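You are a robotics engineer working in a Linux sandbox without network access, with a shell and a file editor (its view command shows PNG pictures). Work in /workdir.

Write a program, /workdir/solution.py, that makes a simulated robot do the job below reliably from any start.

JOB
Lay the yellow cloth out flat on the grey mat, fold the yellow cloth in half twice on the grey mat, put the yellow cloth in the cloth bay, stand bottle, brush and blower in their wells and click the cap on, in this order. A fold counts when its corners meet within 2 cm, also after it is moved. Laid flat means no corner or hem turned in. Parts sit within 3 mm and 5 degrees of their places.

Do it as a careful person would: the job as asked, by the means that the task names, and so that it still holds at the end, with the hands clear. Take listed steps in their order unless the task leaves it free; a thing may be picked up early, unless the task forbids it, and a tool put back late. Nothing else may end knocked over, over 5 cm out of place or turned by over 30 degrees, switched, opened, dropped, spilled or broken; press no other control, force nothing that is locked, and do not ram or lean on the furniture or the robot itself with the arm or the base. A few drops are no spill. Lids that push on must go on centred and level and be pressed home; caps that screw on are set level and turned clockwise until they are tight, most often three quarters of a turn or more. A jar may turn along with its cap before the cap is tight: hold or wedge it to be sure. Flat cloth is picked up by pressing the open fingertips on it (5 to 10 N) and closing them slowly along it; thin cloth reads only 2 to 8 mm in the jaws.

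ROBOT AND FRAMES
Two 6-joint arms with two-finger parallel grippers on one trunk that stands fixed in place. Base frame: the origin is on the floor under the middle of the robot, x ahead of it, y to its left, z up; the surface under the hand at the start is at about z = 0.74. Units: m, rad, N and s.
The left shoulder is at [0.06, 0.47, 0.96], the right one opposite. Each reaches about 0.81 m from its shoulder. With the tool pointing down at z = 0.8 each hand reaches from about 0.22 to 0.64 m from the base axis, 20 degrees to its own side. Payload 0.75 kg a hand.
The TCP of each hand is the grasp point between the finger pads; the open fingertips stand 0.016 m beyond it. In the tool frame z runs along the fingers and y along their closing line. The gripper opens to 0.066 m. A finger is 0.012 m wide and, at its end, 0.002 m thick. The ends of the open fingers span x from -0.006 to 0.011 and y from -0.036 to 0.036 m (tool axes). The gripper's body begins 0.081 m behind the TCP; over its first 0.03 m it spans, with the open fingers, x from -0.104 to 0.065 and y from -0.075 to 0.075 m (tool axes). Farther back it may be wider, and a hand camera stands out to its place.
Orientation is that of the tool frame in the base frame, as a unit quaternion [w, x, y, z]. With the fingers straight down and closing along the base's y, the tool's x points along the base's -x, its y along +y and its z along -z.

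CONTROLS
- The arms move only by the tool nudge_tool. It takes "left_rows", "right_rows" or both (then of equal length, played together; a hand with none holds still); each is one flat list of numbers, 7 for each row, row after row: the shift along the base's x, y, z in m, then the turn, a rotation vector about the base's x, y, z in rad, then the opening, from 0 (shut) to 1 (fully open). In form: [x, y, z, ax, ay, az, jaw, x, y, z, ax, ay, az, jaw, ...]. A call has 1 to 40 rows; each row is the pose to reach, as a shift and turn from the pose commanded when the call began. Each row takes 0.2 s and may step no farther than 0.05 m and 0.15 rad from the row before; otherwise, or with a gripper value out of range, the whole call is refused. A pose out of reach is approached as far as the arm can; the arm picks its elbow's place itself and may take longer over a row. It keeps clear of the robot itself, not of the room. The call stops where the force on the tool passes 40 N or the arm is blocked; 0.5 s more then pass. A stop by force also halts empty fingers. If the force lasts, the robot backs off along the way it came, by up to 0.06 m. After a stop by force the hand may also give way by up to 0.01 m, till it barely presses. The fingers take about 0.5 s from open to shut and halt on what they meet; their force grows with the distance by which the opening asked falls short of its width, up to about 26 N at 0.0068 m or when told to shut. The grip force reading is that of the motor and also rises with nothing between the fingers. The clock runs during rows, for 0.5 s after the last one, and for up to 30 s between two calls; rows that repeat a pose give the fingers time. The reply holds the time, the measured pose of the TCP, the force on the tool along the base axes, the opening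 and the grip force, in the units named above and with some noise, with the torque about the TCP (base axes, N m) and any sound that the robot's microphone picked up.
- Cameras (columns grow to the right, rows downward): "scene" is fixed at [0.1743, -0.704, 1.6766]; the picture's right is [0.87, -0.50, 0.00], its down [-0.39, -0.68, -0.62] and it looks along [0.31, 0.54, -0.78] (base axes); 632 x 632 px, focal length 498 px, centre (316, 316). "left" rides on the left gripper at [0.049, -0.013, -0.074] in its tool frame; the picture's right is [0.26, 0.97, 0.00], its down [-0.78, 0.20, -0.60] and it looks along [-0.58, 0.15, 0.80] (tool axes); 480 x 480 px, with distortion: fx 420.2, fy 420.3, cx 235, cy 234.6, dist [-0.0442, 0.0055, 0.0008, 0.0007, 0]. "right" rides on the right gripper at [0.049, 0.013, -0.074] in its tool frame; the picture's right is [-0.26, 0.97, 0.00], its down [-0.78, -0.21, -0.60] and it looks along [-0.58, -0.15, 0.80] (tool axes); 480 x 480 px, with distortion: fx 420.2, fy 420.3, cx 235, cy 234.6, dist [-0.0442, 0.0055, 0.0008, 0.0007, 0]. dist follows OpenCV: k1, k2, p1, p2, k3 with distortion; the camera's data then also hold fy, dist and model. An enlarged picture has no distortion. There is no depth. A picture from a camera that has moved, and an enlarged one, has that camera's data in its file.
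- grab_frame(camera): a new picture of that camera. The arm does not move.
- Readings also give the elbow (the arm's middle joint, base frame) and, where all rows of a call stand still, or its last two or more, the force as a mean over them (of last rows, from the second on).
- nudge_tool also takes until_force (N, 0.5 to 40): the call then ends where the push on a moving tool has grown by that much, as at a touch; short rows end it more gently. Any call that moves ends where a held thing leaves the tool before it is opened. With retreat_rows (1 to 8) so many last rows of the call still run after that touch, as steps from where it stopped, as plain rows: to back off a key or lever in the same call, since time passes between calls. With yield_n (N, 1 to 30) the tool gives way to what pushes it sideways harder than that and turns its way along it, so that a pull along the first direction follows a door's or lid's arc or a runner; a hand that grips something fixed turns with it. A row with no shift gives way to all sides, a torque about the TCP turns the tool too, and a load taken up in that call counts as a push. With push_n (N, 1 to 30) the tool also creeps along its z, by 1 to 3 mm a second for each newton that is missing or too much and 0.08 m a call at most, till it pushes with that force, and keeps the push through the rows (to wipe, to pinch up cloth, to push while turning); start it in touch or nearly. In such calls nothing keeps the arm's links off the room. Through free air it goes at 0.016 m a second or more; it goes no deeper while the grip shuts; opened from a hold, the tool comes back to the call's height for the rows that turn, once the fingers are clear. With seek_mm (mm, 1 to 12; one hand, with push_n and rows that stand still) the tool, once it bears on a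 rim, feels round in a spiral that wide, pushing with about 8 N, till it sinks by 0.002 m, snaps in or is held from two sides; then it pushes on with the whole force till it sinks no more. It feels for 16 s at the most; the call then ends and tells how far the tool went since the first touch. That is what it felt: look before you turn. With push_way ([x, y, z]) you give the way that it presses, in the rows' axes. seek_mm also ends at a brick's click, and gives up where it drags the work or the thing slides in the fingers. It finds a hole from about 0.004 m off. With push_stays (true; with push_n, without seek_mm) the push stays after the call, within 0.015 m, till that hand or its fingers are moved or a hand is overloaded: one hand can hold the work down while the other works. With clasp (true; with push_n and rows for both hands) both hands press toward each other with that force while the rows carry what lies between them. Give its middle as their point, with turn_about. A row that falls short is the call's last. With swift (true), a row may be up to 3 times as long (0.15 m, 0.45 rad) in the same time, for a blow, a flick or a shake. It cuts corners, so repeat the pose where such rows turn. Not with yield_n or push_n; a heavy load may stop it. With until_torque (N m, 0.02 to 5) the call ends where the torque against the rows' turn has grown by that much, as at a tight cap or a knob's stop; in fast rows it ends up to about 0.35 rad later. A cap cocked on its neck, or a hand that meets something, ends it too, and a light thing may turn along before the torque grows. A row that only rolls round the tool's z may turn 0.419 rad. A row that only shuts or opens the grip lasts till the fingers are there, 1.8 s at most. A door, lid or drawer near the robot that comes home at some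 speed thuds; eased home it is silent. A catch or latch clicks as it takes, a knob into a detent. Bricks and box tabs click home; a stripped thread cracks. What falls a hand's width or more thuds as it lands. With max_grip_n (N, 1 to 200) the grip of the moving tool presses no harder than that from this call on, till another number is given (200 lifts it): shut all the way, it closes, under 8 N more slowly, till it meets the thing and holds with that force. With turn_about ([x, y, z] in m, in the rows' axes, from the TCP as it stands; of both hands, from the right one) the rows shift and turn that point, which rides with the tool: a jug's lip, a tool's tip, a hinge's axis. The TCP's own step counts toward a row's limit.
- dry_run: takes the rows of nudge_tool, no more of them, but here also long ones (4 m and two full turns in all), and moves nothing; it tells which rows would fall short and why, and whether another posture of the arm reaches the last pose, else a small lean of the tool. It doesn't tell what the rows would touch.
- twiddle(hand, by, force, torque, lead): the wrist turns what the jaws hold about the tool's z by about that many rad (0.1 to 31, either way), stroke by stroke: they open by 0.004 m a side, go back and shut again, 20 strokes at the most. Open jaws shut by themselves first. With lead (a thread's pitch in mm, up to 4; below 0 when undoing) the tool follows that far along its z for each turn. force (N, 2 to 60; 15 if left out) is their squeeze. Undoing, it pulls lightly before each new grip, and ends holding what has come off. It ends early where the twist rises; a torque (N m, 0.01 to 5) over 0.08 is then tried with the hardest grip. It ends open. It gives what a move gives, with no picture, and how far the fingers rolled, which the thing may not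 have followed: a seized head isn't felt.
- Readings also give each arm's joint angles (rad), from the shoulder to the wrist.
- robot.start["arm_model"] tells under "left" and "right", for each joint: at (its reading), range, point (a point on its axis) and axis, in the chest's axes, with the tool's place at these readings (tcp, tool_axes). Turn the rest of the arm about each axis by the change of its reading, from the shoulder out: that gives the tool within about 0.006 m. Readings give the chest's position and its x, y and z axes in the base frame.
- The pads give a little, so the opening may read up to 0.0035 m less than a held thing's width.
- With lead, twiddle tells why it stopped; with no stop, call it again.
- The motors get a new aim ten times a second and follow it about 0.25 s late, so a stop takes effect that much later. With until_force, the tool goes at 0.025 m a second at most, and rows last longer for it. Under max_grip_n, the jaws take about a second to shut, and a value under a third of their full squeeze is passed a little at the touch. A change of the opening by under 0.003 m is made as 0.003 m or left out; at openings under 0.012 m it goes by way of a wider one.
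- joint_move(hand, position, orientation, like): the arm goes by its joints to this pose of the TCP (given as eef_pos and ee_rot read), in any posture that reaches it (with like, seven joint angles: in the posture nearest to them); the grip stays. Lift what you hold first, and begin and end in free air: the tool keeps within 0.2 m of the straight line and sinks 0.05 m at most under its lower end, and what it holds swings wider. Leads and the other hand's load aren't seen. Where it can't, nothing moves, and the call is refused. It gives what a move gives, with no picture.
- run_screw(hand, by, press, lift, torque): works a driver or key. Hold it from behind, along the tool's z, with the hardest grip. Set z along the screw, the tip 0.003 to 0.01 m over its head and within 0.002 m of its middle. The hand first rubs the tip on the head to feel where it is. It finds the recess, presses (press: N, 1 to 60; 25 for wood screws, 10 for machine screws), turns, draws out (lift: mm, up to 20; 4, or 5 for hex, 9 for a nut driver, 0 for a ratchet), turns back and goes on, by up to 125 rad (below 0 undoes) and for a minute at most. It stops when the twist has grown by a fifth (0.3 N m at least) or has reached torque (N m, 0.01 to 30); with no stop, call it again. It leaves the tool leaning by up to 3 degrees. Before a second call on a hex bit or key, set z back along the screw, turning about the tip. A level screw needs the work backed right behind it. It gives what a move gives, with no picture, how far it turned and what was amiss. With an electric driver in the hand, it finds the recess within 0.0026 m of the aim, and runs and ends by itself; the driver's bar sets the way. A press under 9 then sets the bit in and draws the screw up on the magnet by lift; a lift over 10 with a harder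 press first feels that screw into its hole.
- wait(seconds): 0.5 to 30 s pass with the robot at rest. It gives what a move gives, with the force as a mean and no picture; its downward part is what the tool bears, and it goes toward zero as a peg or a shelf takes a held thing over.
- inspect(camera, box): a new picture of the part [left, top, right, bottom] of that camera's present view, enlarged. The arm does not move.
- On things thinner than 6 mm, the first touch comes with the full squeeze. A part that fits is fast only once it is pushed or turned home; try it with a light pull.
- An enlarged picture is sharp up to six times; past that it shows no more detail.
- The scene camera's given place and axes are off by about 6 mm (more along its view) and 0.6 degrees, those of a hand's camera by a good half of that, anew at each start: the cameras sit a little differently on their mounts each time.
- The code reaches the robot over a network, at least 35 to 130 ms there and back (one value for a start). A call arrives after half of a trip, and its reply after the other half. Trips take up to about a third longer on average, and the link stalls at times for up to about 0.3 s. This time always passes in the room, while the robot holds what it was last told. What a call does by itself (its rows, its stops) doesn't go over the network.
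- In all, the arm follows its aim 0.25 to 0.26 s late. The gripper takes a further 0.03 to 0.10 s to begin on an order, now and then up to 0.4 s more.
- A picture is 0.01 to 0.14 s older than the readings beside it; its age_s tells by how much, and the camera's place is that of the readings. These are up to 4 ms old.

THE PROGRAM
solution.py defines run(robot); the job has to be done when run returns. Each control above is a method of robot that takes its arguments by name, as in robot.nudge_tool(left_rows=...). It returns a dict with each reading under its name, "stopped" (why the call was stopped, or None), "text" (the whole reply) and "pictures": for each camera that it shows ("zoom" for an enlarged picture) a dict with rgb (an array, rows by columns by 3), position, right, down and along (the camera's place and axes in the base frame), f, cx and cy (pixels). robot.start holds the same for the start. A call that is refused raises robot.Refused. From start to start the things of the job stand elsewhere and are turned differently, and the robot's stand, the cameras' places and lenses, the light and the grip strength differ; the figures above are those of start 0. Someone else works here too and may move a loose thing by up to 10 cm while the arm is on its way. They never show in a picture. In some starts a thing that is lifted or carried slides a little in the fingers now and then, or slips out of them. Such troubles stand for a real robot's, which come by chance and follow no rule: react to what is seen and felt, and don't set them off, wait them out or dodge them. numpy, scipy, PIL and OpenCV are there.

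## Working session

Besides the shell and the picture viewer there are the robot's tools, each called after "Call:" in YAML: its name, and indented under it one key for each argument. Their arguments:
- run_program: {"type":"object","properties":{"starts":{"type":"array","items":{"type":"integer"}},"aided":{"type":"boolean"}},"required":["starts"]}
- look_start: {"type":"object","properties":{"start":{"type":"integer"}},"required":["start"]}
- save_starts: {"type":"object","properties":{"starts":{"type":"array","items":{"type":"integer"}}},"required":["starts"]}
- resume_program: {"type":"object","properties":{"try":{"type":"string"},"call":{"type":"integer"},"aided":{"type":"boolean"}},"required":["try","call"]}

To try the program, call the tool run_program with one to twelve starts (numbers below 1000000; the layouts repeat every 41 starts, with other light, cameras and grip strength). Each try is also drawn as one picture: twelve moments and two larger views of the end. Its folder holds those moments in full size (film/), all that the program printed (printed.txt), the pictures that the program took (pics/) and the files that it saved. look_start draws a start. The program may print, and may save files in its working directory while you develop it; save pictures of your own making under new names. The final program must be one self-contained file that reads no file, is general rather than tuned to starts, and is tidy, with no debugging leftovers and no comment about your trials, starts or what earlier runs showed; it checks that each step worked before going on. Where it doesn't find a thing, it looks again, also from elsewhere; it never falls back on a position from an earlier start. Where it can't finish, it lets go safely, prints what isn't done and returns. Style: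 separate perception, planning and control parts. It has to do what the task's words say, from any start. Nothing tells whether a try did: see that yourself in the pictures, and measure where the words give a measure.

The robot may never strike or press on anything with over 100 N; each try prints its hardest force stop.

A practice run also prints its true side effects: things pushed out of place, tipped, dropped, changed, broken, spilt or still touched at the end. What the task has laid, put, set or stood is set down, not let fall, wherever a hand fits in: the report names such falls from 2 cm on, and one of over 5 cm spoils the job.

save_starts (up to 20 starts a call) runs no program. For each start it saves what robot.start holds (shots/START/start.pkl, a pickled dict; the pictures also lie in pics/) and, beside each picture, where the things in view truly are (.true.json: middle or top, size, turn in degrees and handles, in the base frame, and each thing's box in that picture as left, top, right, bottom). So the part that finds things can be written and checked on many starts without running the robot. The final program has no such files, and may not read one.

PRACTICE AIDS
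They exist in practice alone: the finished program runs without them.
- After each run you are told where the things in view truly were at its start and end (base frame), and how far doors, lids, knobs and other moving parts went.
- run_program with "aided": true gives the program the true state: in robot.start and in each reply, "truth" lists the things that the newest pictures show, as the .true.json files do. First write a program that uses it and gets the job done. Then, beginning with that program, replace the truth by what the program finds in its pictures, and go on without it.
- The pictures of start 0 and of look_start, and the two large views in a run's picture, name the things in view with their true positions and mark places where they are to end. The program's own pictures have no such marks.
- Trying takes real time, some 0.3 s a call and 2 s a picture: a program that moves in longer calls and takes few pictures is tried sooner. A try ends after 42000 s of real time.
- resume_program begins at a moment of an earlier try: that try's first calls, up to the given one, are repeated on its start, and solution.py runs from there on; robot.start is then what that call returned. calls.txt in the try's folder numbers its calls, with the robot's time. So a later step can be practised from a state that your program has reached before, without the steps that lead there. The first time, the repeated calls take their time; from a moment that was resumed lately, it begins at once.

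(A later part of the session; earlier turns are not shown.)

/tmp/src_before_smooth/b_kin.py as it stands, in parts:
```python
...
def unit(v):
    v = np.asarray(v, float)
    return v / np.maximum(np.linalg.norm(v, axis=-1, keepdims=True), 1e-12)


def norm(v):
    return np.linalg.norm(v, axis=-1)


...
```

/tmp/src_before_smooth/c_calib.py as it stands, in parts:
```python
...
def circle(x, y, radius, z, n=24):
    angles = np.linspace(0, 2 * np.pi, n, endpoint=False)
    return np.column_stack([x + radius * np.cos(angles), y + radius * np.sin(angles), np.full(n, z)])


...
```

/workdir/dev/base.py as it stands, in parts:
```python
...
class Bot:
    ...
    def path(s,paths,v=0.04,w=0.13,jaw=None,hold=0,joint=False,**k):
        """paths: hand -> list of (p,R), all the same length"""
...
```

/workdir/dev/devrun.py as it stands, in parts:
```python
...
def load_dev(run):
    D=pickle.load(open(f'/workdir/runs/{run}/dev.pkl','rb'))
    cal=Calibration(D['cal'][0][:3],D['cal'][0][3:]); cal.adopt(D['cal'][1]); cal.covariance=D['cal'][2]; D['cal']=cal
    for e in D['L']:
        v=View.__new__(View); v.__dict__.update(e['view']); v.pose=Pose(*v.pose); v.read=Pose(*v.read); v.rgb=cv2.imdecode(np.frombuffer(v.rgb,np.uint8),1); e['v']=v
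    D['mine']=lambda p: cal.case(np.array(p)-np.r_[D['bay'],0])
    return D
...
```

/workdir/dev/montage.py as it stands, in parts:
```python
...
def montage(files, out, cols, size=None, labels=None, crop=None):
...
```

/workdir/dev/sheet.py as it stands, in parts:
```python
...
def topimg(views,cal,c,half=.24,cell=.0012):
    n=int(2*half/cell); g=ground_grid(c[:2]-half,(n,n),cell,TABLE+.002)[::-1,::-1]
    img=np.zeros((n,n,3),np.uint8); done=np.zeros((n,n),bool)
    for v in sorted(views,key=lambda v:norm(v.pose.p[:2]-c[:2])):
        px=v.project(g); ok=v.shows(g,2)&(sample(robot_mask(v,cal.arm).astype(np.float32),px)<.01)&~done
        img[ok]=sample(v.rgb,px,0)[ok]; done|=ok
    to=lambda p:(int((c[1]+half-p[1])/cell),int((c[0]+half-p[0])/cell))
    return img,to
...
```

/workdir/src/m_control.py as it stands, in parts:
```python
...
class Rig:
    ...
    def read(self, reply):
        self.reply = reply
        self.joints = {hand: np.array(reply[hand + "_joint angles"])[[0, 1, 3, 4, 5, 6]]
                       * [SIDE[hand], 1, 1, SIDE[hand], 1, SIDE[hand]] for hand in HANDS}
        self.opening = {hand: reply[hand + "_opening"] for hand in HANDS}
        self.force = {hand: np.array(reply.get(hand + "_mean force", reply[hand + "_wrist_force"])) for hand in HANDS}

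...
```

View /tmp/a.png

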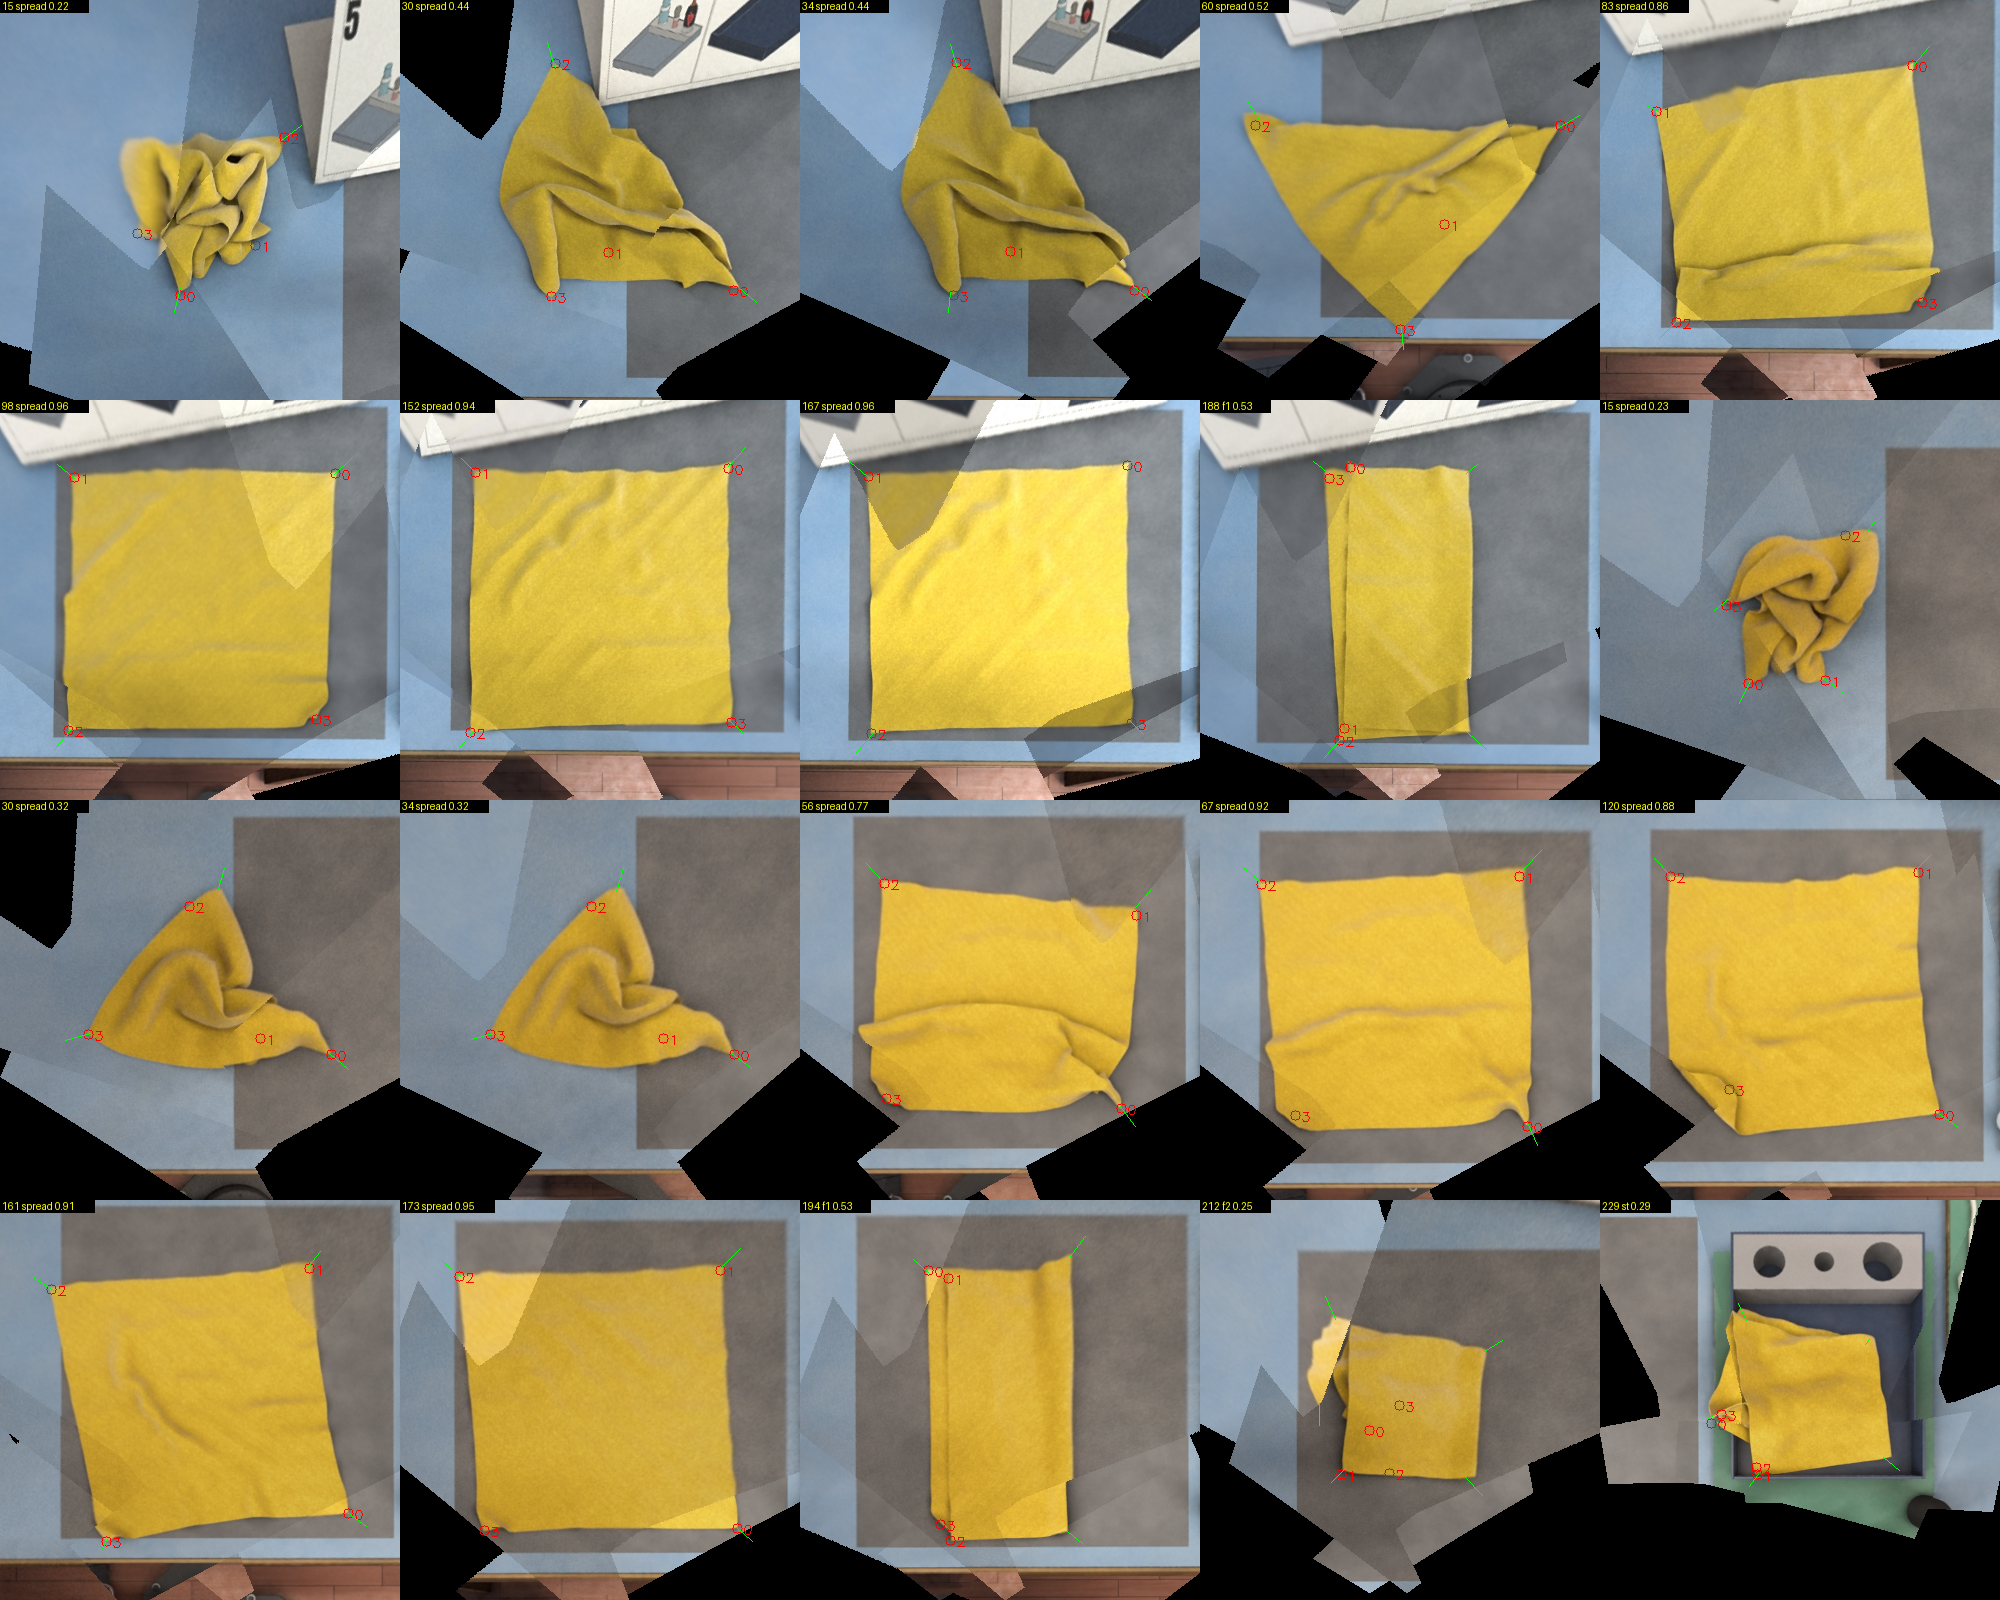

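```bash
cd /workdir; cat > dev/t_f1.py <<'E'
import sys,re,glob; import numpy as np
np.set_printoptions(precision=0,suppress=True,linewidth=200)
U=lambda v:v/np.linalg.norm(v)
for f in sorted(glob.glob(f'/workdir/runs/{sys.argv[1]}_start*/log.txt'),key=lambda f:int(f.split('start')[1].split('/')[0])):
    L=open(f).read().split('\n'); i=[k for k,l in enumerate(L) if 'FLAT' in l or 'timeup' in l][0]; L=L[i:]
    def get(key,n=0):
        l=[l for l in L if re.match(r'\[\d+ \d+\] '+key+' ',l)]
        if len(l)<=n: return None,None
        l=l[n]; C=np.array(eval(re.search(r'(\[\[.*?\]\])',l).group(1)),float); m=re.search(r'(\{.*\})',l)
        return C,(eval(m.group(1)) if m else None)
    C,h=get('pinch')
    if C is None: continue
    P,hp=get('pinched'); H,hh=get('hang'); R,_=get('released')
    c=C.mean(0); idx={(C[k,0]>c[0],C[k,1]>c[1]):k for k in range(4)}
    s=f.split('start')[1].split('/')[0]
    for hand,left in (('l',True),('r',False)):
        n,fa=idx[False,left],idx[True,left]; u=U(C[fa]-C[n]); tip=np.array(hp[hand][2])
        print('%3s'%s,hand,'side %.0f'%np.linalg.norm(C[fa]-C[n]),'lead aim %3.0f'%((np.array(h[hand][0])-(C[n]+C[fa])/2)@u),'got %3.0f'%((tip-(C[n]+C[fa])/2)@u),'inset %3.0f'%abs(np.cross(tip-C[n],u)[2]),'open',hp[hand][3],
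          'moved near %3.0f far %3.0f'%((P[n]-C[n])@u,(P[fa]-C[fa])@u),'| hang near %3.0f far %3.0f'%(hh[hand][2][2]-H[n,2],hh[hand][2][2]-H[fa,2]),'diff %3.0f'%(H[fa,2]-H[n,2]),'dx %3.0f'%(H[fa,0]-H[n,0]),'| final top-bottom',R[fa]-R[n])
E
python dev/t_f1.py 029; grep -h stroke -B1 runs/029_start32/log.txt | cut -c1-200 | head -40
```

```text
  3 l side 306 lead aim  16 got  19 inset   8 open 0.0022 moved near  17 far -11 | hang near 157 far 126 diff  31 dx  13 | final top-bottom [ 18. -32.   4.]
  3 r side 290 lead aim  10 got  14 inset  11 open 0.0028 moved near   9 far -13 | hang near 152 far 105 diff  47 dx  28 | final top-bottom [ 33. -25.   4.]
  7 l side 288 lead aim   9 got  11 inset  13 open 0.0021 moved near  22 far -16 | hang near 163 far 116 diff  47 dx  -1 | final top-bottom [  3. -36.   0.]
  7 r side 307 lead aim   8 got  13 inset  17 open 0.0023 moved near  10 far -12 | hang near 149 far 116 diff  33 dx  -1 | final top-bottom [  1. -26.   3.]
 11 l side 308 lead aim  10 got  11 inset  15 open 0.0024 moved near  27 far -15 | hang near 145 far 131 diff  14 dx  14 | final top-bottom [15. -6.  3.]
 11 r side 310 lead aim   6 got   9 inset  15 open 0.0024 moved near  13 far -13 | hang near 152 far 121 diff  31 dx  17 | final top-bottom [ 14. -25.  -2.]
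 13 l side 307 lead aim   8 got  10 inset  12 open 0.0024 moved near  11 far -11 | hang near 153 far 132 diff  21 dx -20 | final top-bottom [-20. -12. -11.]
 13 r side 311 lead aim  10 got  12 inset  12 open 0.0071 moved near  15 far -13 | hang near 150 far 122 diff  28 dx -14 | final top-bottom [-10. -24.   8.]
 16 l side 306 lead aim   8 got   9 inset  12 open 0.0023 moved near  13 far -22 | hang near 155 far 128 diff  27 dx -13 | final top-bottom [ -9. -23.   1.]
 16 r side 300 lead aim   7 got  13 inset  15 open 0.0025 moved near   9 far  -8 | hang near 153 far 125 diff  28 dx -12 | final top-bottom [-12. -10.   7.]
 24 l side 307 lead aim  10 got  12 inset   9 open 0.0022 moved near  12 far -16 | hang near 159 far 133 diff  26 dx  -7 | final top-bottom [ -4. -20.   3.]
 24 r side 300 lead aim  11 got  14 inset  10 open 0.0088 moved near  11 far -11 | hang near 149 far 118 diff  31 dx -11 | final top-bottom [-11. -27.   4.]
 32 l side 312 lead aim  10 got  10 inset  11 open 0.0024 moved near  12 far -18 | hang near 160 far 135 diff  25 dx   4 | final top-bottom [  3. -26.  14.]
 32 r side 294 lead aim   0 got   5 inset  12 open 0.0022 moved near  13 far -12 | hang near 136 far 120 diff  16 dx   6 | final top-bottom [  0. -22.   7.]
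 36 l side 311 lead aim   8 got  13 inset  14 open 0.0025 moved near  18 far -13 | hang near 156 far 131 diff  25 dx -13 | final top-bottom [-10. -21.   4.]
 36 r side 280 lead aim  17 got  22 inset   1 open 0.0078 moved near   9 far -11 | hang near 152 far 108 diff  44 dx -17 | final top-bottom [-15.   7.   5.]
 37 l side 293 lead aim  13 got  16 inset   9 open 0.0021 moved near  13 far -10 | hang near 154 far 120 diff  34 dx  13 | final top-bottom [ 18. -31.   8.]
 37 r side 283 lead aim  -0 got   5 inset  10 open 0.0024 moved near   6 far  -7 | hang near 140 far 119 diff  21 dx  12 | final top-bottom [ 15. -18.   2.]
[84 151] outline area 0.75 ([[500, 89, 743], [466, -217, 741], [309, -204, 747], [332, 53, 762]], 0.74) [((1.0), 2, 69), ((0.6), 1, 5), ((1.0), 0, 2), ((0.41), 3, 71)]
[93 165] stroke l [474, 63] [547, 51] lean 0.4 c0 [-41, 30, 3] -> [26, 35, 3] others [91, 92, 75] 0.73
[93 165] stroke r [442, -196] [533, -210] lean 0.0 c1 [-53, -17, 1] -> [38, -12, 1] others [67, 92, 75] 0.73
--
[98 172] smooth {48: (True, 88), 32: (False, 3), 0: (True, 75), 16: (False, 10)} support 0.63 [[256, -235], [571, -235], [571, 80], [256, 80]]
[111 193] stroke l [352, 53] [247, 88] lean 0.2 c3 [-155, -2, 21] -> [-82, 110, 16] others [78, 32, 37] 0.6
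[118 203] stroke l [298, 37] [247, 88] lean 0.1 c3 [-121, 56, 16] -> [-121, 56, 16] others [0, 0, 0] 0.6
[125 216] stroke l [528, 37] [579, 88] lean 0.4 c0 [-29, 76, 1] -> [-29, 76, 1] others [0, 0, 0] 0.6
[137 235] stroke r [340, -221] [247, -244] lean 0.6 c2 [-146, -12, 2] -> [-146, -12, 2] others [1, 0, 1] 0.6
[144 246] stroke r [298, -193] [247, -244] lean 0.2 c2 [-130, 71, 2] -> [-130, 71, 2] others [1, 0, 1] 0.6
[152 259] stroke r [528, -193] [579, -244] lean 0.0 c1 [-39, 17, 1] -> [5, 31, 1] others [41, 46, 6] 0.62
--
[179 305]    sheet [304, 313, 279, 309] ragged 9 blunt [12, 1, 2, 10] true sides [289, 290, 311, 287]
[188 318] stroke l [514, 60] [547, 50] lean 0.4 c3 [-14, 31, 16] -> [15, 38, 12] others [14, 17, 21] 0.98
[188 318] stroke r [524, -200] [547, -211] lean 0.0 c2 [20, -10, 5] -> [41, -8, 4] others [14, 17, 30] 0.98
--
[196 327] smooth {48: (False, 11), 32: (False, 4), 0: (False, 17), 16: (False, 3)} support 0.92 [[257, -236], [572, -231], [566, 84], [251, 79]]
[208 345] stroke l [295, 37] [243, 87] lean 0.2 c0 [-8, 4, 8] -> [13, 9, 5] others [31, 20, 48] 0.86
[216 359] stroke l [525, 41] [575, 93] lean 0.4 c3 [-25, 47, 13] -> [-14, 8, 9] others [10, 15, 9] 0.89
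[228 378] stroke r [299, -193] [249, -245] lean 0.2 c1 [-27, -2, 19] -> [7, -13, 16] others [28, 45, 22] 0.9
[236 392] stroke r [529, -189] [580, -239] lean 0.0 c2 [-17, -42, 4] -> [-8, -7, 7] others [9, 28, 4] 0.92
```

View /tmp/b.png

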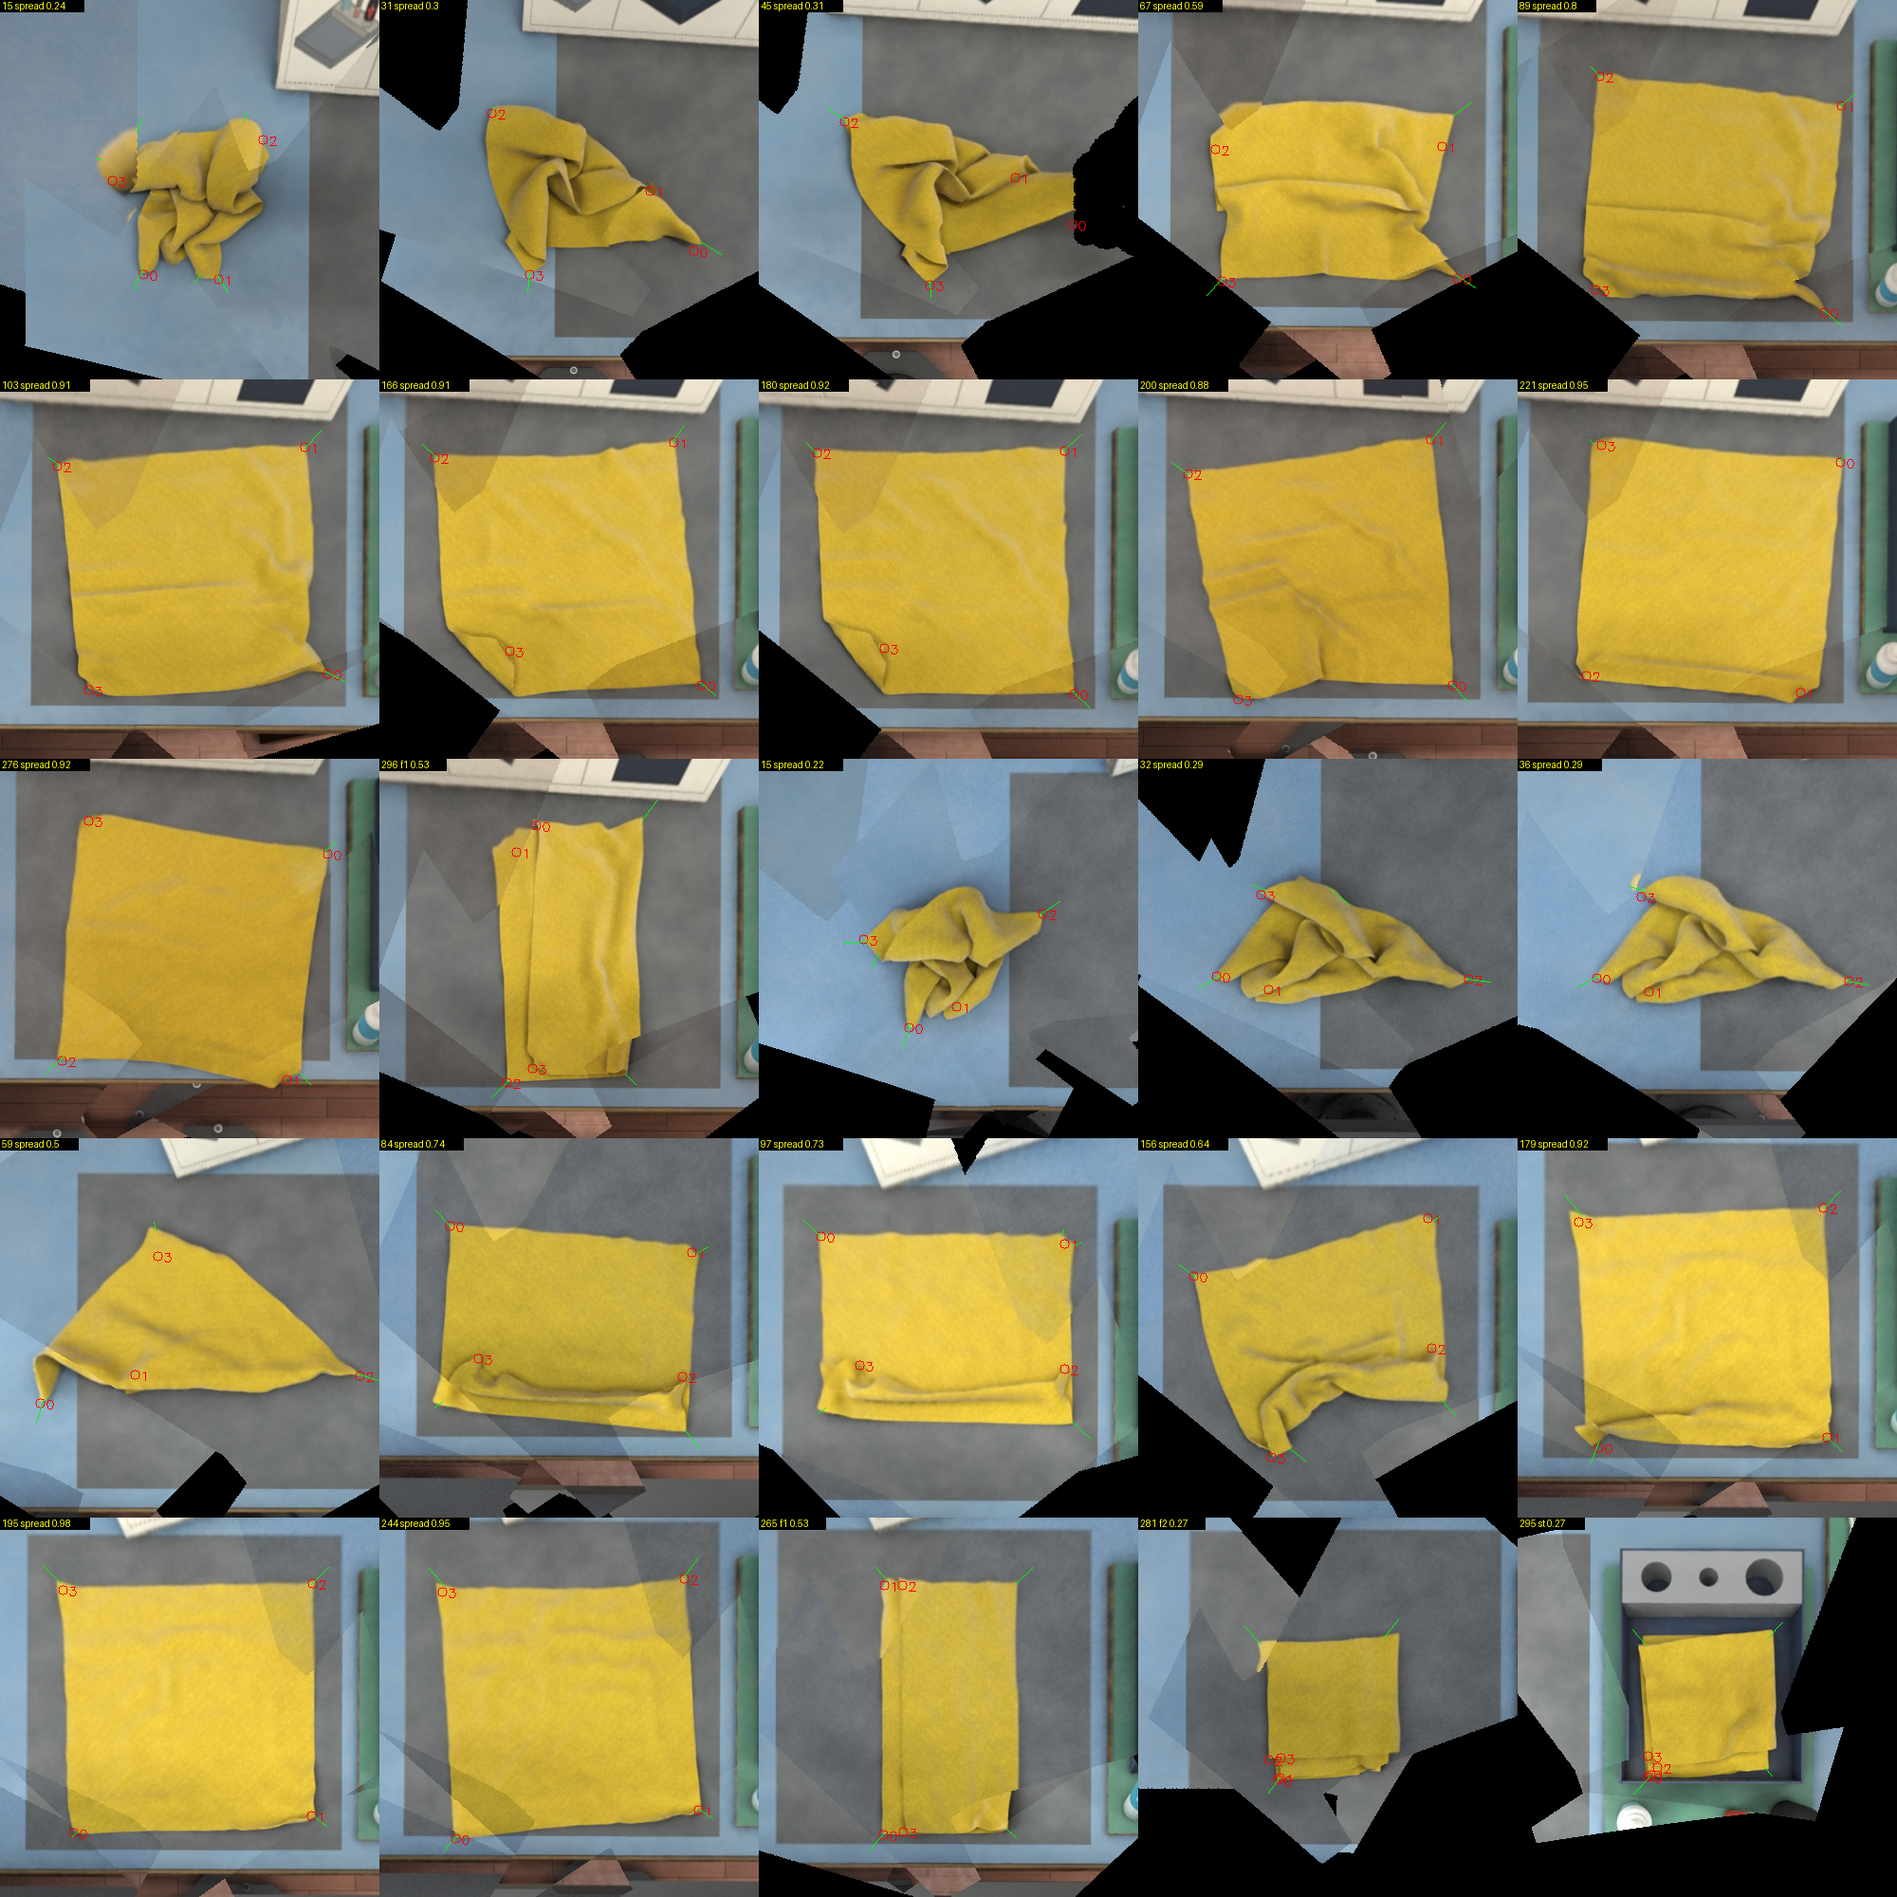

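```bash
cd /workdir; cat > dev/t_rel.py <<'E'
import sys,re,glob; import numpy as np
np.set_printoptions(precision=0,suppress=True,linewidth=200)
for f in sorted(glob.glob(f'/workdir/runs/{sys.argv[1]}_start*/log.txt'),key=lambda f:int(f.split('start')[1].split('/')[0])):
    last={}; s=f.split('start')[1].split('/')[0]
    for l in open(f):
        m=re.match(r'\[(\d+) (\d+)\] (\w+) (.*)',l)
        if not m: continue
        k,rest=m.group(3),m.group(4)
        if k in('FLAT','timeup'): break
        if k in('pinch','pinched','carried','released','hang') and 'raised' not in rest:
            C=np.array(eval(re.search(r'(\[\[.*?\]\])',rest).group(1)),float); h=re.search(r'(\{.*\})',rest); last[k]=(C,eval(h.group(1)) if h else None,m.group(1))
        if k=='variant':
            v=eval(rest)
            if not v: continue
            for hand,side in (('l',1),('r',-1)):
                if not v.get(hand): continue
                c,dist,tip,op=last['carried'][1][hand]; tip=np.array(tip); fl=np.array([-1,side,1])
                hp=last['pinched'][1].get(hand)
                print('%3s'%s,last['carried'][2],hand,'flip' if v['flip'] else '    ','pinched',hp[1],op,'hang',(last['hang'][0][c]-last['hang'][1][hand][2])*fl,'held',(last['carried'][0][c]-tip)*fl,'released',(last['released'][0][c]-[*tip[:2],740])*fl,'tipz',tip[2]-740)
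E
python dev/t_rel.py 029; cat > dev/t_f2.py <<'E'
import sys,re,glob; import numpy as np
np.set_printoptions(precision=0,suppress=True,linewidth=200)
for f in sorted(glob.glob(f'/workdir/runs/{sys.argv[1]}_start*/log.txt'),key=lambda f:int(f.split('start')[1].split('/')[0])):
    L=open(f).read().split('\n'); i=[k for k,l in enumerate(L) if ' f1 ' in l]
    if not i: continue
    print(f, re.search("'rotate': \d|$",open(f).read()).group(0),re.search("'push': \d+, 'rows': \d+|$",open(f).read()).group(0))
    for l in L[i[0]:]:
        if re.match(r'\[\d+ \d+\] (pinch|pinched|hang|released) ',l): print('  ',l[:230].replace(', ',',').replace('(','').replace(')',''))
E
python dev/t_f2.py 029
```

```text
  3 82 l      pinched 6 0.0022 hang [3. 6. 1.] held [-0.  2.  5.] released [12.  5.  1.] tipz 5
  3 213 l flip pinched 4 0.0017 hang [-3.  1. -2.] held [-2.  0. -3.] released [21. -6. 19.] tipz 6
  3 213 r flip pinched 4 0.0025 hang [-2. -1. -3.] held [-1. -0. -3.] released [41. -4. 18.] tipz 8
  7 105 r      pinched 9 0.0021 hang [  3.   1. -16.] held [16.  2. -6.] released [34.  5.  1.] tipz 6
 10 81 r flip pinched 10 0.0027 hang [-8. -9.  3.] held [-10.  -6.   0.] released [-4. -9. 12.] tipz 10
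 10 106 l flip pinched 7 0.0023 hang [6. 3. 5.] held [ 1. -1.  7.] released [-2.  6.  7.] tipz 3
 10 106 r flip pinched 2 0.0015 hang [-2. -0. -1.] held [-2. -1. -1.] released [28.  4. 18.] tipz 9
 10 199 r      pinched 13 0.0019 hang [13. -5.  1.] held [10. -6.  0.] released [15.  3. 13.] tipz 6
 11 76 l      pinched 25 0.0018 hang [24. -3.  4.] held [18. -9. 17.] released [38. 32.  4.] tipz 7
 11 76 r      pinched 4 0.0022 hang [3. 2. 2.] held [ 3. -0.  3.] released [16.  4.  4.] tipz 5
 13 51 l      pinched 3 0.002 hang [-0. -3. -3.] held [ 2. -2. -2.] released [8. 4. 1.] tipz 7
 16 77 r flip pinched 7 0.0021 hang [-2. -2. -5.] held [-3. -0. -6.] released [ 5. -0. 19.] tipz 12
 16 224 l flip pinched 2 0.0025 hang [ 1. -3. -1.] held [ 1. -3. -1.] released [33. -4. 10.] tipz 10
 19 95 l flip pinched 90 0.0022 hang [-46.  60. -56.] held [-65.  48.  17.] released [-52.  59.  23.] tipz 10
 19 95 r flip pinched 65 0.003 hang [-12.  56.   1.] held [-23.  56.   6.] released [ 1. 66.  6.] tipz 10
 24 51 l      pinched 5 0.0024 hang [3. 6. 1.] held [2. 1. 5.] released [35.  1.  5.] tipz 5
 24 208 l      pinched 8 0.002 hang [5. 5. 3.] held [2. 1. 7.] released [26.  3. 10.] tipz 8
 24 208 r      pinched 6 0.002 hang [-1.  4.  1.] held [-0.  3.  0.] released [19.  9.  8.] tipz 7
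 32 75 l flip pinched 28 0.0024 hang [-29.   0.  -2.] held [-20. -10.   5.] released [-34.   9.  22.] tipz 6
 32 170 l flip pinched 3 0.0019 hang [-2. -1. -3.] held [-1. -1. -3.] released [49.  8. 12.] tipz 6
 36 82 r flip pinched 46 0.0023 hang [-23. -20. -45.] held [-33. -22.  -8.] released [-40. -25.   3.] tipz 10
 36 200 l flip pinched 4 0.0021 hang [-0. -3. -2.] held [ 1. -1. -4.] released [ 8.  1. 12.] tipz 10
 36 200 r flip pinched 1 0.0023 hang [ 1. -3. -2.] held [ 2. -1. -1.] released [26.  2. 10.] tipz 10
 37 88 l      pinched 33 0.0024 hang [-19.  12. -20.] held [-25.   5.   9.] released [-29.  10.  16.] tipz 7
 37 126 l flip pinched 3 0.0028 hang [3. 2. 1.] held [1. 0. 2.] released [-21. -11.   4.] tipz 13
 37 223 l flip pinched 13 0.0018 hang [9. 9. 6.] held [ 5. -1. 13.] released [34.  8. 11.] tipz 10
 37 223 r flip pinched 10 0.0021 hang [-0.  4.  8.] held [-1.  3.  9.] released [17.  7.  9.] tipz 7
/workdir/runs/029_start3/log.txt 'rotate': 1 'push': 8, 'rows': 4
   [298 512] pinch {'l': [464,-14,740],-1.51,0.4,1.0,'r': [472,-151,740],-1.51,0.2,1.0} [[625,-37,745],[592,-12,741],[300,-1,741],[318,-33,745]],0.53
   [304 525] pinched {'l': 1,106,[468,-20,744],0.0028,'r': 1,167,[479,-147,743],0.0064} [[617,-32,744],[573,-9,741],[336,-1,741],[345,-36,744]],0.46
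/workdir/runs/029_start7/log.txt 'rotate': 0 'push': 8, 'rows': 12
   [276 453] pinch {'l': [462,-22,740],-1.66,0.5,1.0,'r': [451,-148,740],1.48,0.5,1.0} [[616,-33,745],[304,-24,751],[302,12,751],[615,-7,742]],0.52
   [282 480] pinched {'l': 2,132,[466,-28,744],0.0046,'r': 1,173,[457,-144,744],0.0042} [[612,-45,744],[332,-25,752],[339,8,753],[612,-18,741]],0.44
   [285 485] hang {'l': 1,146,[574,-17,906],0.0044,'r': 1,180,[574,-143,908],0.004} [[587,-33,760],[559,-38,762],[567,-13,754],[592,-9,756]],0.06
   [289 492] released [[561,-26,747],[535,-23,741],[554,1,744],[559,0,750]],0.27
   [292 496] pinch edge [[561,-26,747],[535,-23,741],[554,1,744],[559,0,750]],0.27
   [299 508] pinched {'r': 1,120,[482,-120,744],0.0034} [[559,-15,746],[534,-12,741],[552,12,744],[557,11,749]],0.25
   [302 516] released [[551,-312,758],[530,-306,753],[549,-286,756],[549,-285,764]],0.28
/workdir/runs/029_start11/log.txt 'rotate': 0 'push': 12, 'rows': 4
   [190 324] pinch {'l': [451,-34,740],-1.54,0.5,1.0,'r': [455,-164,740],-1.54,0.1,1.0} [[613,-36,746],[300,-29,744],[285,-23,741],[599,-11,748]],0.53
   [196 338] pinched {'l': 1,121,[457,-41,745],0.0,'r': 0,174,[461,-157,743],0.0068} [[615,-75,747],[337,-26,744],[325,-11,741],[619,-53,748]],0.45
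/workdir/runs/029_start13/log.txt 'rotate': 1 'push': 12, 'rows': 4
   [196 333] pinch {'l': [457,-27,740],-1.55,0.5,1.0,'r': [459,-160,740],-1.55,0.1,1.0} [[616,-5,741],[606,-29,749],[291,-32,747],[311,-19,758]],0.53
   [202 351] pinched {'l': 3,117,[462,-33,745],0.0082,'r': 1,180,[463,-158,743],0.0082} [[592,-3,741],[594,-35,749],[321,-32,744],[346,-19,758]],0.45
   [205 360] hang {'l': 1,137,[397,70,905],0.0024,'r': 1,172,[526,64,898],0.0031} [[463,5,741],[415,107,774],[411,40,765],[479,-11,742]],0.15
   [209 367] released [[465,-5,741],[412,29,755],[413,-28,741],[495,-41,741]],0.25
   [212 372] pinch edge [[465,-5,741],[412,29,754],[413,-28,741],[495,-41,741]],0.25
   [220 385] pinched {'r': 3,63,[490,-88,742],0.0031} [[465,2,741],[398,39,751],[410,-8,741],[491,-25,741]],0.25
   [223 395] released [[435,-334,804],[374,-389,762],[382,-388,753],[446,-345,755]],0.29
/workdir/runs/029_start16/log.txt 'rotate': 0 'push': 12, 'rows': 12
   [320 540] pinch {'l': [405,-21,740],-1.57,0.2,1.0,'r': [404,-146,740],-1.57,0.6,1.0} [[239,-23,742],[248,0,741],[563,-7,741],[551,-17,748]],0.5
   [326 552] pinched {'l': 3,117,[411,-26,745],0.0086,'r': 3,168,[409,-141,746],0.0043} [[270,-18,743],[278,-1,741],[541,-13,741],[528,-22,747]],0.41
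   [329 558] hang {'l': 3,105,[514,-52,900],0.0035,'r': 3,169,[517,-171,904],0.0031} [[496,-51,761],[526,-43,771],[534,-43,767],[536,-42,798]],0.09
   [333 566] released [[452,-26,741],[462,-31,748],[472,-30,748],[457,-35,752]],0.27
   [336 572] pinch edge [[452,-26,741],[462,-31,748],[472,-30,748],[457,-35,752]],0.27
   [343 584] pinched {'r': 3,128,[403,-143,743],0.0066} [[450,-15,741],[461,-19,748],[469,-19,747],[453,-26,752]],0.26
   [346 593] released [[392,-328,741],[399,-330,752],[512,-460,755],[494,-471,760]],0.34
/workdir/runs/029_start24/log.txt 'rotate': 0 'push': 8, 'rows': 4
   [291 484] pinch {'l': [462,-29,740],-1.59,0.6,1.0,'r': [459,-160,740],-1.59,0.0,1.0} [[614,-8,746],[603,-35,750],[299,-33,750],[303,-13,747]],0.5
   [297 498] pinched {'l': 1,123,[468,-34,745],0.0032,'r': 1,165,[462,-156,742],0.0036} [[601,-18,744],[590,-52,750],[325,-42,749],[333,-19,747]],0.44
   [300 504] hang {'l': 1,123,[575,-19,907],0.003,'r': 1,162,[573,-142,904],0.0036} [[574,3,775],[594,-34,786],[558,-22,770],[572,-18,759]],0.08
   [304 511] released [[534,11,745],[529,-26,758],[525,-18,741],[542,-17,750]],0.28
   [307 516] pinch edge [[534,11,745],[529,-26,758],[525,-18,741],[542,-17,750]],0.28
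   [314 528] pinched {'r': 1,119,[468,-119,744],0.0078} [[524,26,745],[522,-14,757],[518,-4,741],[536,-1,750]],0.26
   [317 537] released [[544,-327,758],[535,-368,766],[529,-339,753],[549,-348,762]],0.27
/workdir/runs/029_start32/log.txt 'rotate': 1 'push': 8, 'rows': 4
   [266 446] pinch {'l': [409,-24,740],-1.58,0.3,1.0,'r': [408,-158,740],-1.58,0.4,1.0} [[245,-4,741],[560,-6,741],[560,-28,748],[248,-30,755]],0.53
   [271 460] pinched {'l': 1,124,[411,-29,744],0.0066,'r': 3,181,[410,-155,744],0.0066} [[280,-2,741],[532,-2,741],[543,-31,749],[275,-34,754]],0.44
   [274 467] hang {'l': 1,124,[344,73,903],0.0039,'r': 3,178,[474,69,905],0.0034} [[333,68,765],[338,70,779],[350,83,775],[359,54,770]],0.08
   [278 474] released [[316,16,743],[318,13,745],[341,27,751],[343,11,741]],0.27
   [281 481] pinch edge [[315,15,743],[317,12,745],[341,27,751],[342,11,741]],0.27
   [288 493] pinched {'r': 3,133,[410,-86,743],0.0037} [[300,19,742],[303,17,744],[324,26,752],[328,18,741]],0.25
   [291 502] released [[323,-343,753],[326,-346,755],[335,-355,770],[350,-342,753]],0.27
/workdir/runs/029_start36/log.txt 'rotate': 0 'push': 8, 'rows': 12
   [302 506] pinch {'l': [453,-36,740],-1.53,0.5,1.0,'r': [457,-156,740],-1.53,0.2,1.0} [[600,-47,742],[585,-40,747],[288,-30,745],[298,-9,741]],0.48
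   [308 522] pinched {'l': 1,101,[454,-43,746],0.0071,'r': 1,147,[464,-151,743],0.0084} [[575,-38,743],[555,-35,746],[319,-35,745],[322,-12,741]],0.41
   [311 527] hang {'l': 1,108,[566,-25,903],0.0038,'r': 1,155,[562,-136,904],0.008} [[562,-9,766],[582,-27,796],[556,-10,766],[559,9,776]],0.09
/workdir/runs/029_start37/log.txt 'rotate': 1 'push': 8, 'rows': 12
   [254 452] pinch {'l': [405,-22,740],-1.53,0.3,1.0,'r': [410,-152,740],-1.53,0.4,1.0} [[240,-12,742],[545,-11,741],[560,-29,743],[258,-43,750]],0.51
   [260 467] pinched {'l': 1,108,[405,-29,745],0.0046,'r': 2,166,[415,-147,744],0.0053} [[276,-3,742],[512,-10,741],[533,-30,742],[286,-38,749]],0.42
   [263 474] hang {'l': 1,120,[355,38,907],0.0042,'r': 2,166,[481,36,908],0.0046} [[327,35,772],[357,39,787],[376,41,780],[359,27,787]],0.07
   [267 481] released [[310,-12,743],[342,-18,751],[364,0,749],[338,-34,747]],0.28
   [270 487] pinch edge [[310,-12,743],[342,-19,751],[364,0,749],[338,-34,747]],0.28
   [278 499] pinched {'r': 3,118,[411,-115,743],0.0042} [[300,-11,741],[333,-14,750],[351,0,752],[330,-29,746]],0.26
   [281 509] released [[327,-443,753],[358,-451,760],[377,-445,766],[361,-457,759]],0.28/workdir/dev/t_f2.py:6: SyntaxWarning: invalid escape sequence '\d'
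  print(f, re.search("'rotate': \d|$",open(f).read()).group(0),re.search("'push': \d+, 'rows': \d+|$",open(f).read()).group(0))
/workdir/dev/t_f2.py:6: SyntaxWarning: invalid escape sequence '\d'
  print(f, re.search("'rotate': \d|$",open(f).read()).group(0),re.search("'push': \d+, 'rows': \d+|$",open(f).read()).group(0))
```

```bash
cd /workdir; for r in 011 012 013 014 015 016 017 018 021 022 023 024 025 026 027 028; do echo "== $r: $(head -c 300 runs/${r}_start2/job.py 2>/dev/null | tr '\n' ';')"; grep -hE '\] (pinch|pinched|hang|released|f1|f2|st) ' runs/${r}_start2/log.txt 2>/dev/null| sed 's/, /,/g; s/[()]//g' | cut -c1-190 | head -9; done 2>&1 | tail -100
```

```text
== 011: 
== 012: 
== 013: 
== 014: 
== 015: 
== 016: 
== 017: 
== 018: 
== 021: begin(2); o=f1(); o=f2(o); st(o);
== 022: begin(2); w.v2.update(inset=(.018,.012),jaw=(1.,.8)); w.v3.update(low=0); o=f1(); o=f2(o); st(o);
== 023: begin(2); o=f1(); o=f2(o); st(o);
[8 113] pinch {'l': [449,30,740],-1.49,0.1,0.5,'r': [472,-261,740],-1.49,0.0,0.5} [[311,-286,741],[615,-254,743],[596,50,752],[288,27,744]],0.98
[14 126] pinched {'l': 2,139,[451,27,740],0.0023,'r': 1,112,[476,-258,746],0.002} [[329,-289,741],[588,-263,743],[589,45,749],[307,27,744]],0.88
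[16 132] hang {'l': 2,142,[310,43,912],0.0023,'r': 1,137,[590,41,913],0.002} [[613,47,776],[604,47,777],[298,55,771],[298,39,769]],0.14
[20 139] released [[623,-45,741],[614,-35,745],[304,-13,749],[306,-22,741]],0.48
[26 148] f1 [12,14] 26
[27 154] pinch {'l': [463,-43,740],1.55,0.6,0.8,'r': [460,-154,740],-1.59,0.0,0.8} [[624,-43,741],[615,-34,745],[304,-12,749],[307,-21,741]],0.48
[32 170] pinched {'l': 1,128,[468,-49,745],0.0043,'r': 1,178,[463,-153,743],0.0027} [[609,-46,741],[595,-34,745],[334,-13,748],[328,-28,741]],0.42
[34 175] hang {'l': 1,130,[577,-26,916],0.0031,'r': 1,176,[581,-133,915],0.0027} [[586,-31,769],[578,-13,787],[549,-21,783],[567,-19,766]],0.1
[38 182] released [[540,-38,741],[527,-16,742],[517,-24,741],[535,-34,741]],0.26
== 024: begin(2); C=d.cloth()[0]; across=unit(np.cross(UP,at_height(C[0]+C[1]-C[2]-C[3],0))); mid=at_height(C.mean(0),TABLE);for k,(off,lean,speed,push) in enumerate([(.06,.95,.05,3),(-.05,.95,.2,8),(0,1.08,.1,5)]):;    C=d.cloth()[0]; mid=at_height(C.mean(0),TABLE);    d.stage='sc%d'%k; scoop('left',mid+.0
== 025: begin(2); ste(f2e());
[26 182] hang {'r': 1,170,[586,-131,923],0.002,'l': 2,122,[585,-27,920],0.002} [[564,-171,741],[596,-37,782],[550,8,809],[540,-156,741]],0.17
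[30 195] released [[553,-162,741],[529,-14,743],[441,5,741],[478,-161,745]],0.34
[33 199] f2 201 [[53,-79,1],[28,69,3],[-60,88,1],[-22,-78,5]] 33
[45 220] released [[523,-478,759],[589,-389,786],[488,-236,741],[460,-318,751]],0.36
[51 227] st 246 [[8,-123,19],[74,-34,46],[-27,120,1],[-55,38,11]] [38,115,759]
== 026: begin(2); hem_trial(lean=.25);
== 027: begin(2); hem_trial(lean=.6,jaw=.7,sweep=.02,pin=.5);
== 028: begin(2); w.held={'right':0.}; edge_take('left',np.array([.464,-.012,TABLE]),unit([-.08,-1,0])); ste(lay2(),jaw=.7,lean=.4,sweep=.005,pin=1);
[13 189] hang {'r': 1,171,[580,-130,915],0.002,'l': 1,129,[584,-33,917],0.0023} [[560,-176,741],[594,-16,789],[530,-5,792],[518,-153,741]],0.18
[17 197] released [[584,-168,741],[519,-48,741],[446,10,741],[472,-145,745]],0.34
[20 201] f2 225 [[79,-80,1],[14,40,1],[-59,98,1],[-33,-57,5]] 20
[32 227] released [[580,-478,765],[574,-365,780],[477,-336,749],[467,-478,753]],0.34
[36 231] st 176 [[55,-64,25],[50,49,40],[-47,78,9],[-58,-63,13]] [43,55,762]
```

```bash
cd /workdir; cat > dev/corners.py <<'E'
"""python corners.py RUNPREFIX out min_open regex-of-preceding-actions: near corners, enlarged"""
import sys,re; sys.path.insert(0,'/workdir/dev')
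from devrun import *
from sheet import topimg
T=[]
for run in sorted(os.path.basename(p) for p in glob.glob(f'/workdir/runs/{sys.argv[1]}*')):
    D=load_dev(run); cal=D['cal']; L=D['L']; ev={e['n']:e for e in D['events'] if e['kind']=='outline' and e['stage']=='spread'}
    act={}; last=''
    for l in open(f'/workdir/runs/{run}/log.txt'):
        m=re.match(r'\[(\d+) (\d+)\] (\w+)(.*)',l)
        if m[3] in('variant','shifted','smooth','dragged','plowed'): last=m[3]+('F' if "'flip': 1" in l else '')
        if m[3]=='outline': act[int(m[1])]=last
    for i,e in enumerate(L):
        if e['n'] in ev and e['v'].camera!='scene' and ev[e['n']]['open']>=float(sys.argv[3]) and re.search(sys.argv[4],act[e['n']]):
            E=ev[e['n']]; vs=[e['v']]; j=i-1
            while j>=0 and L[j]['v'].camera!='scene' and np.allclose(L[j]['truth']['yellow cloth']['own_corners'],e['truth']['yellow cloth']['own_corners'],atol=.002) and len(vs)<5: vs.append(L[j]['v']); j-=1
            C=E['C']; near=np.argsort(C[:,0])[:2]; near=near[np.argsort(-C[near,1])]
            for k in near:
                c=C[k]+.02*unit(E['centre']-C[k]); img,to=topimg(vs,cal,c,.06,.0006); img=np.clip((img.astype(float)-np.percentile(img,60)*.3)*1.4,0,255).astype(np.uint8); cv2.circle(img,to(C[k]),3,(255,0,0),1)
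                T.append((img,f"{run[9:]} {e['n']} {act[e['n']][:3]+act[e['n']][7:]} z{(C[k,2]-TABLE)*1000:.0f}"))
montage([t[0] for t in T],sys.argv[2],10,200,[t[1] for t in T])
E
python dev/corners.py 029 /tmp/a.png 0.76 'variant|shifted'
```

```text
Traceback (most recent call last):
  File "/workdir/dev/corners.py", line 11, in <module>
    if m[3] in('variant','shifted','smooth','dragged','plowed'): last=m[3]+('F' if "'flip': 1" in l else '')
       ~^^^
TypeError: 'NoneType' object is not subscriptable
```

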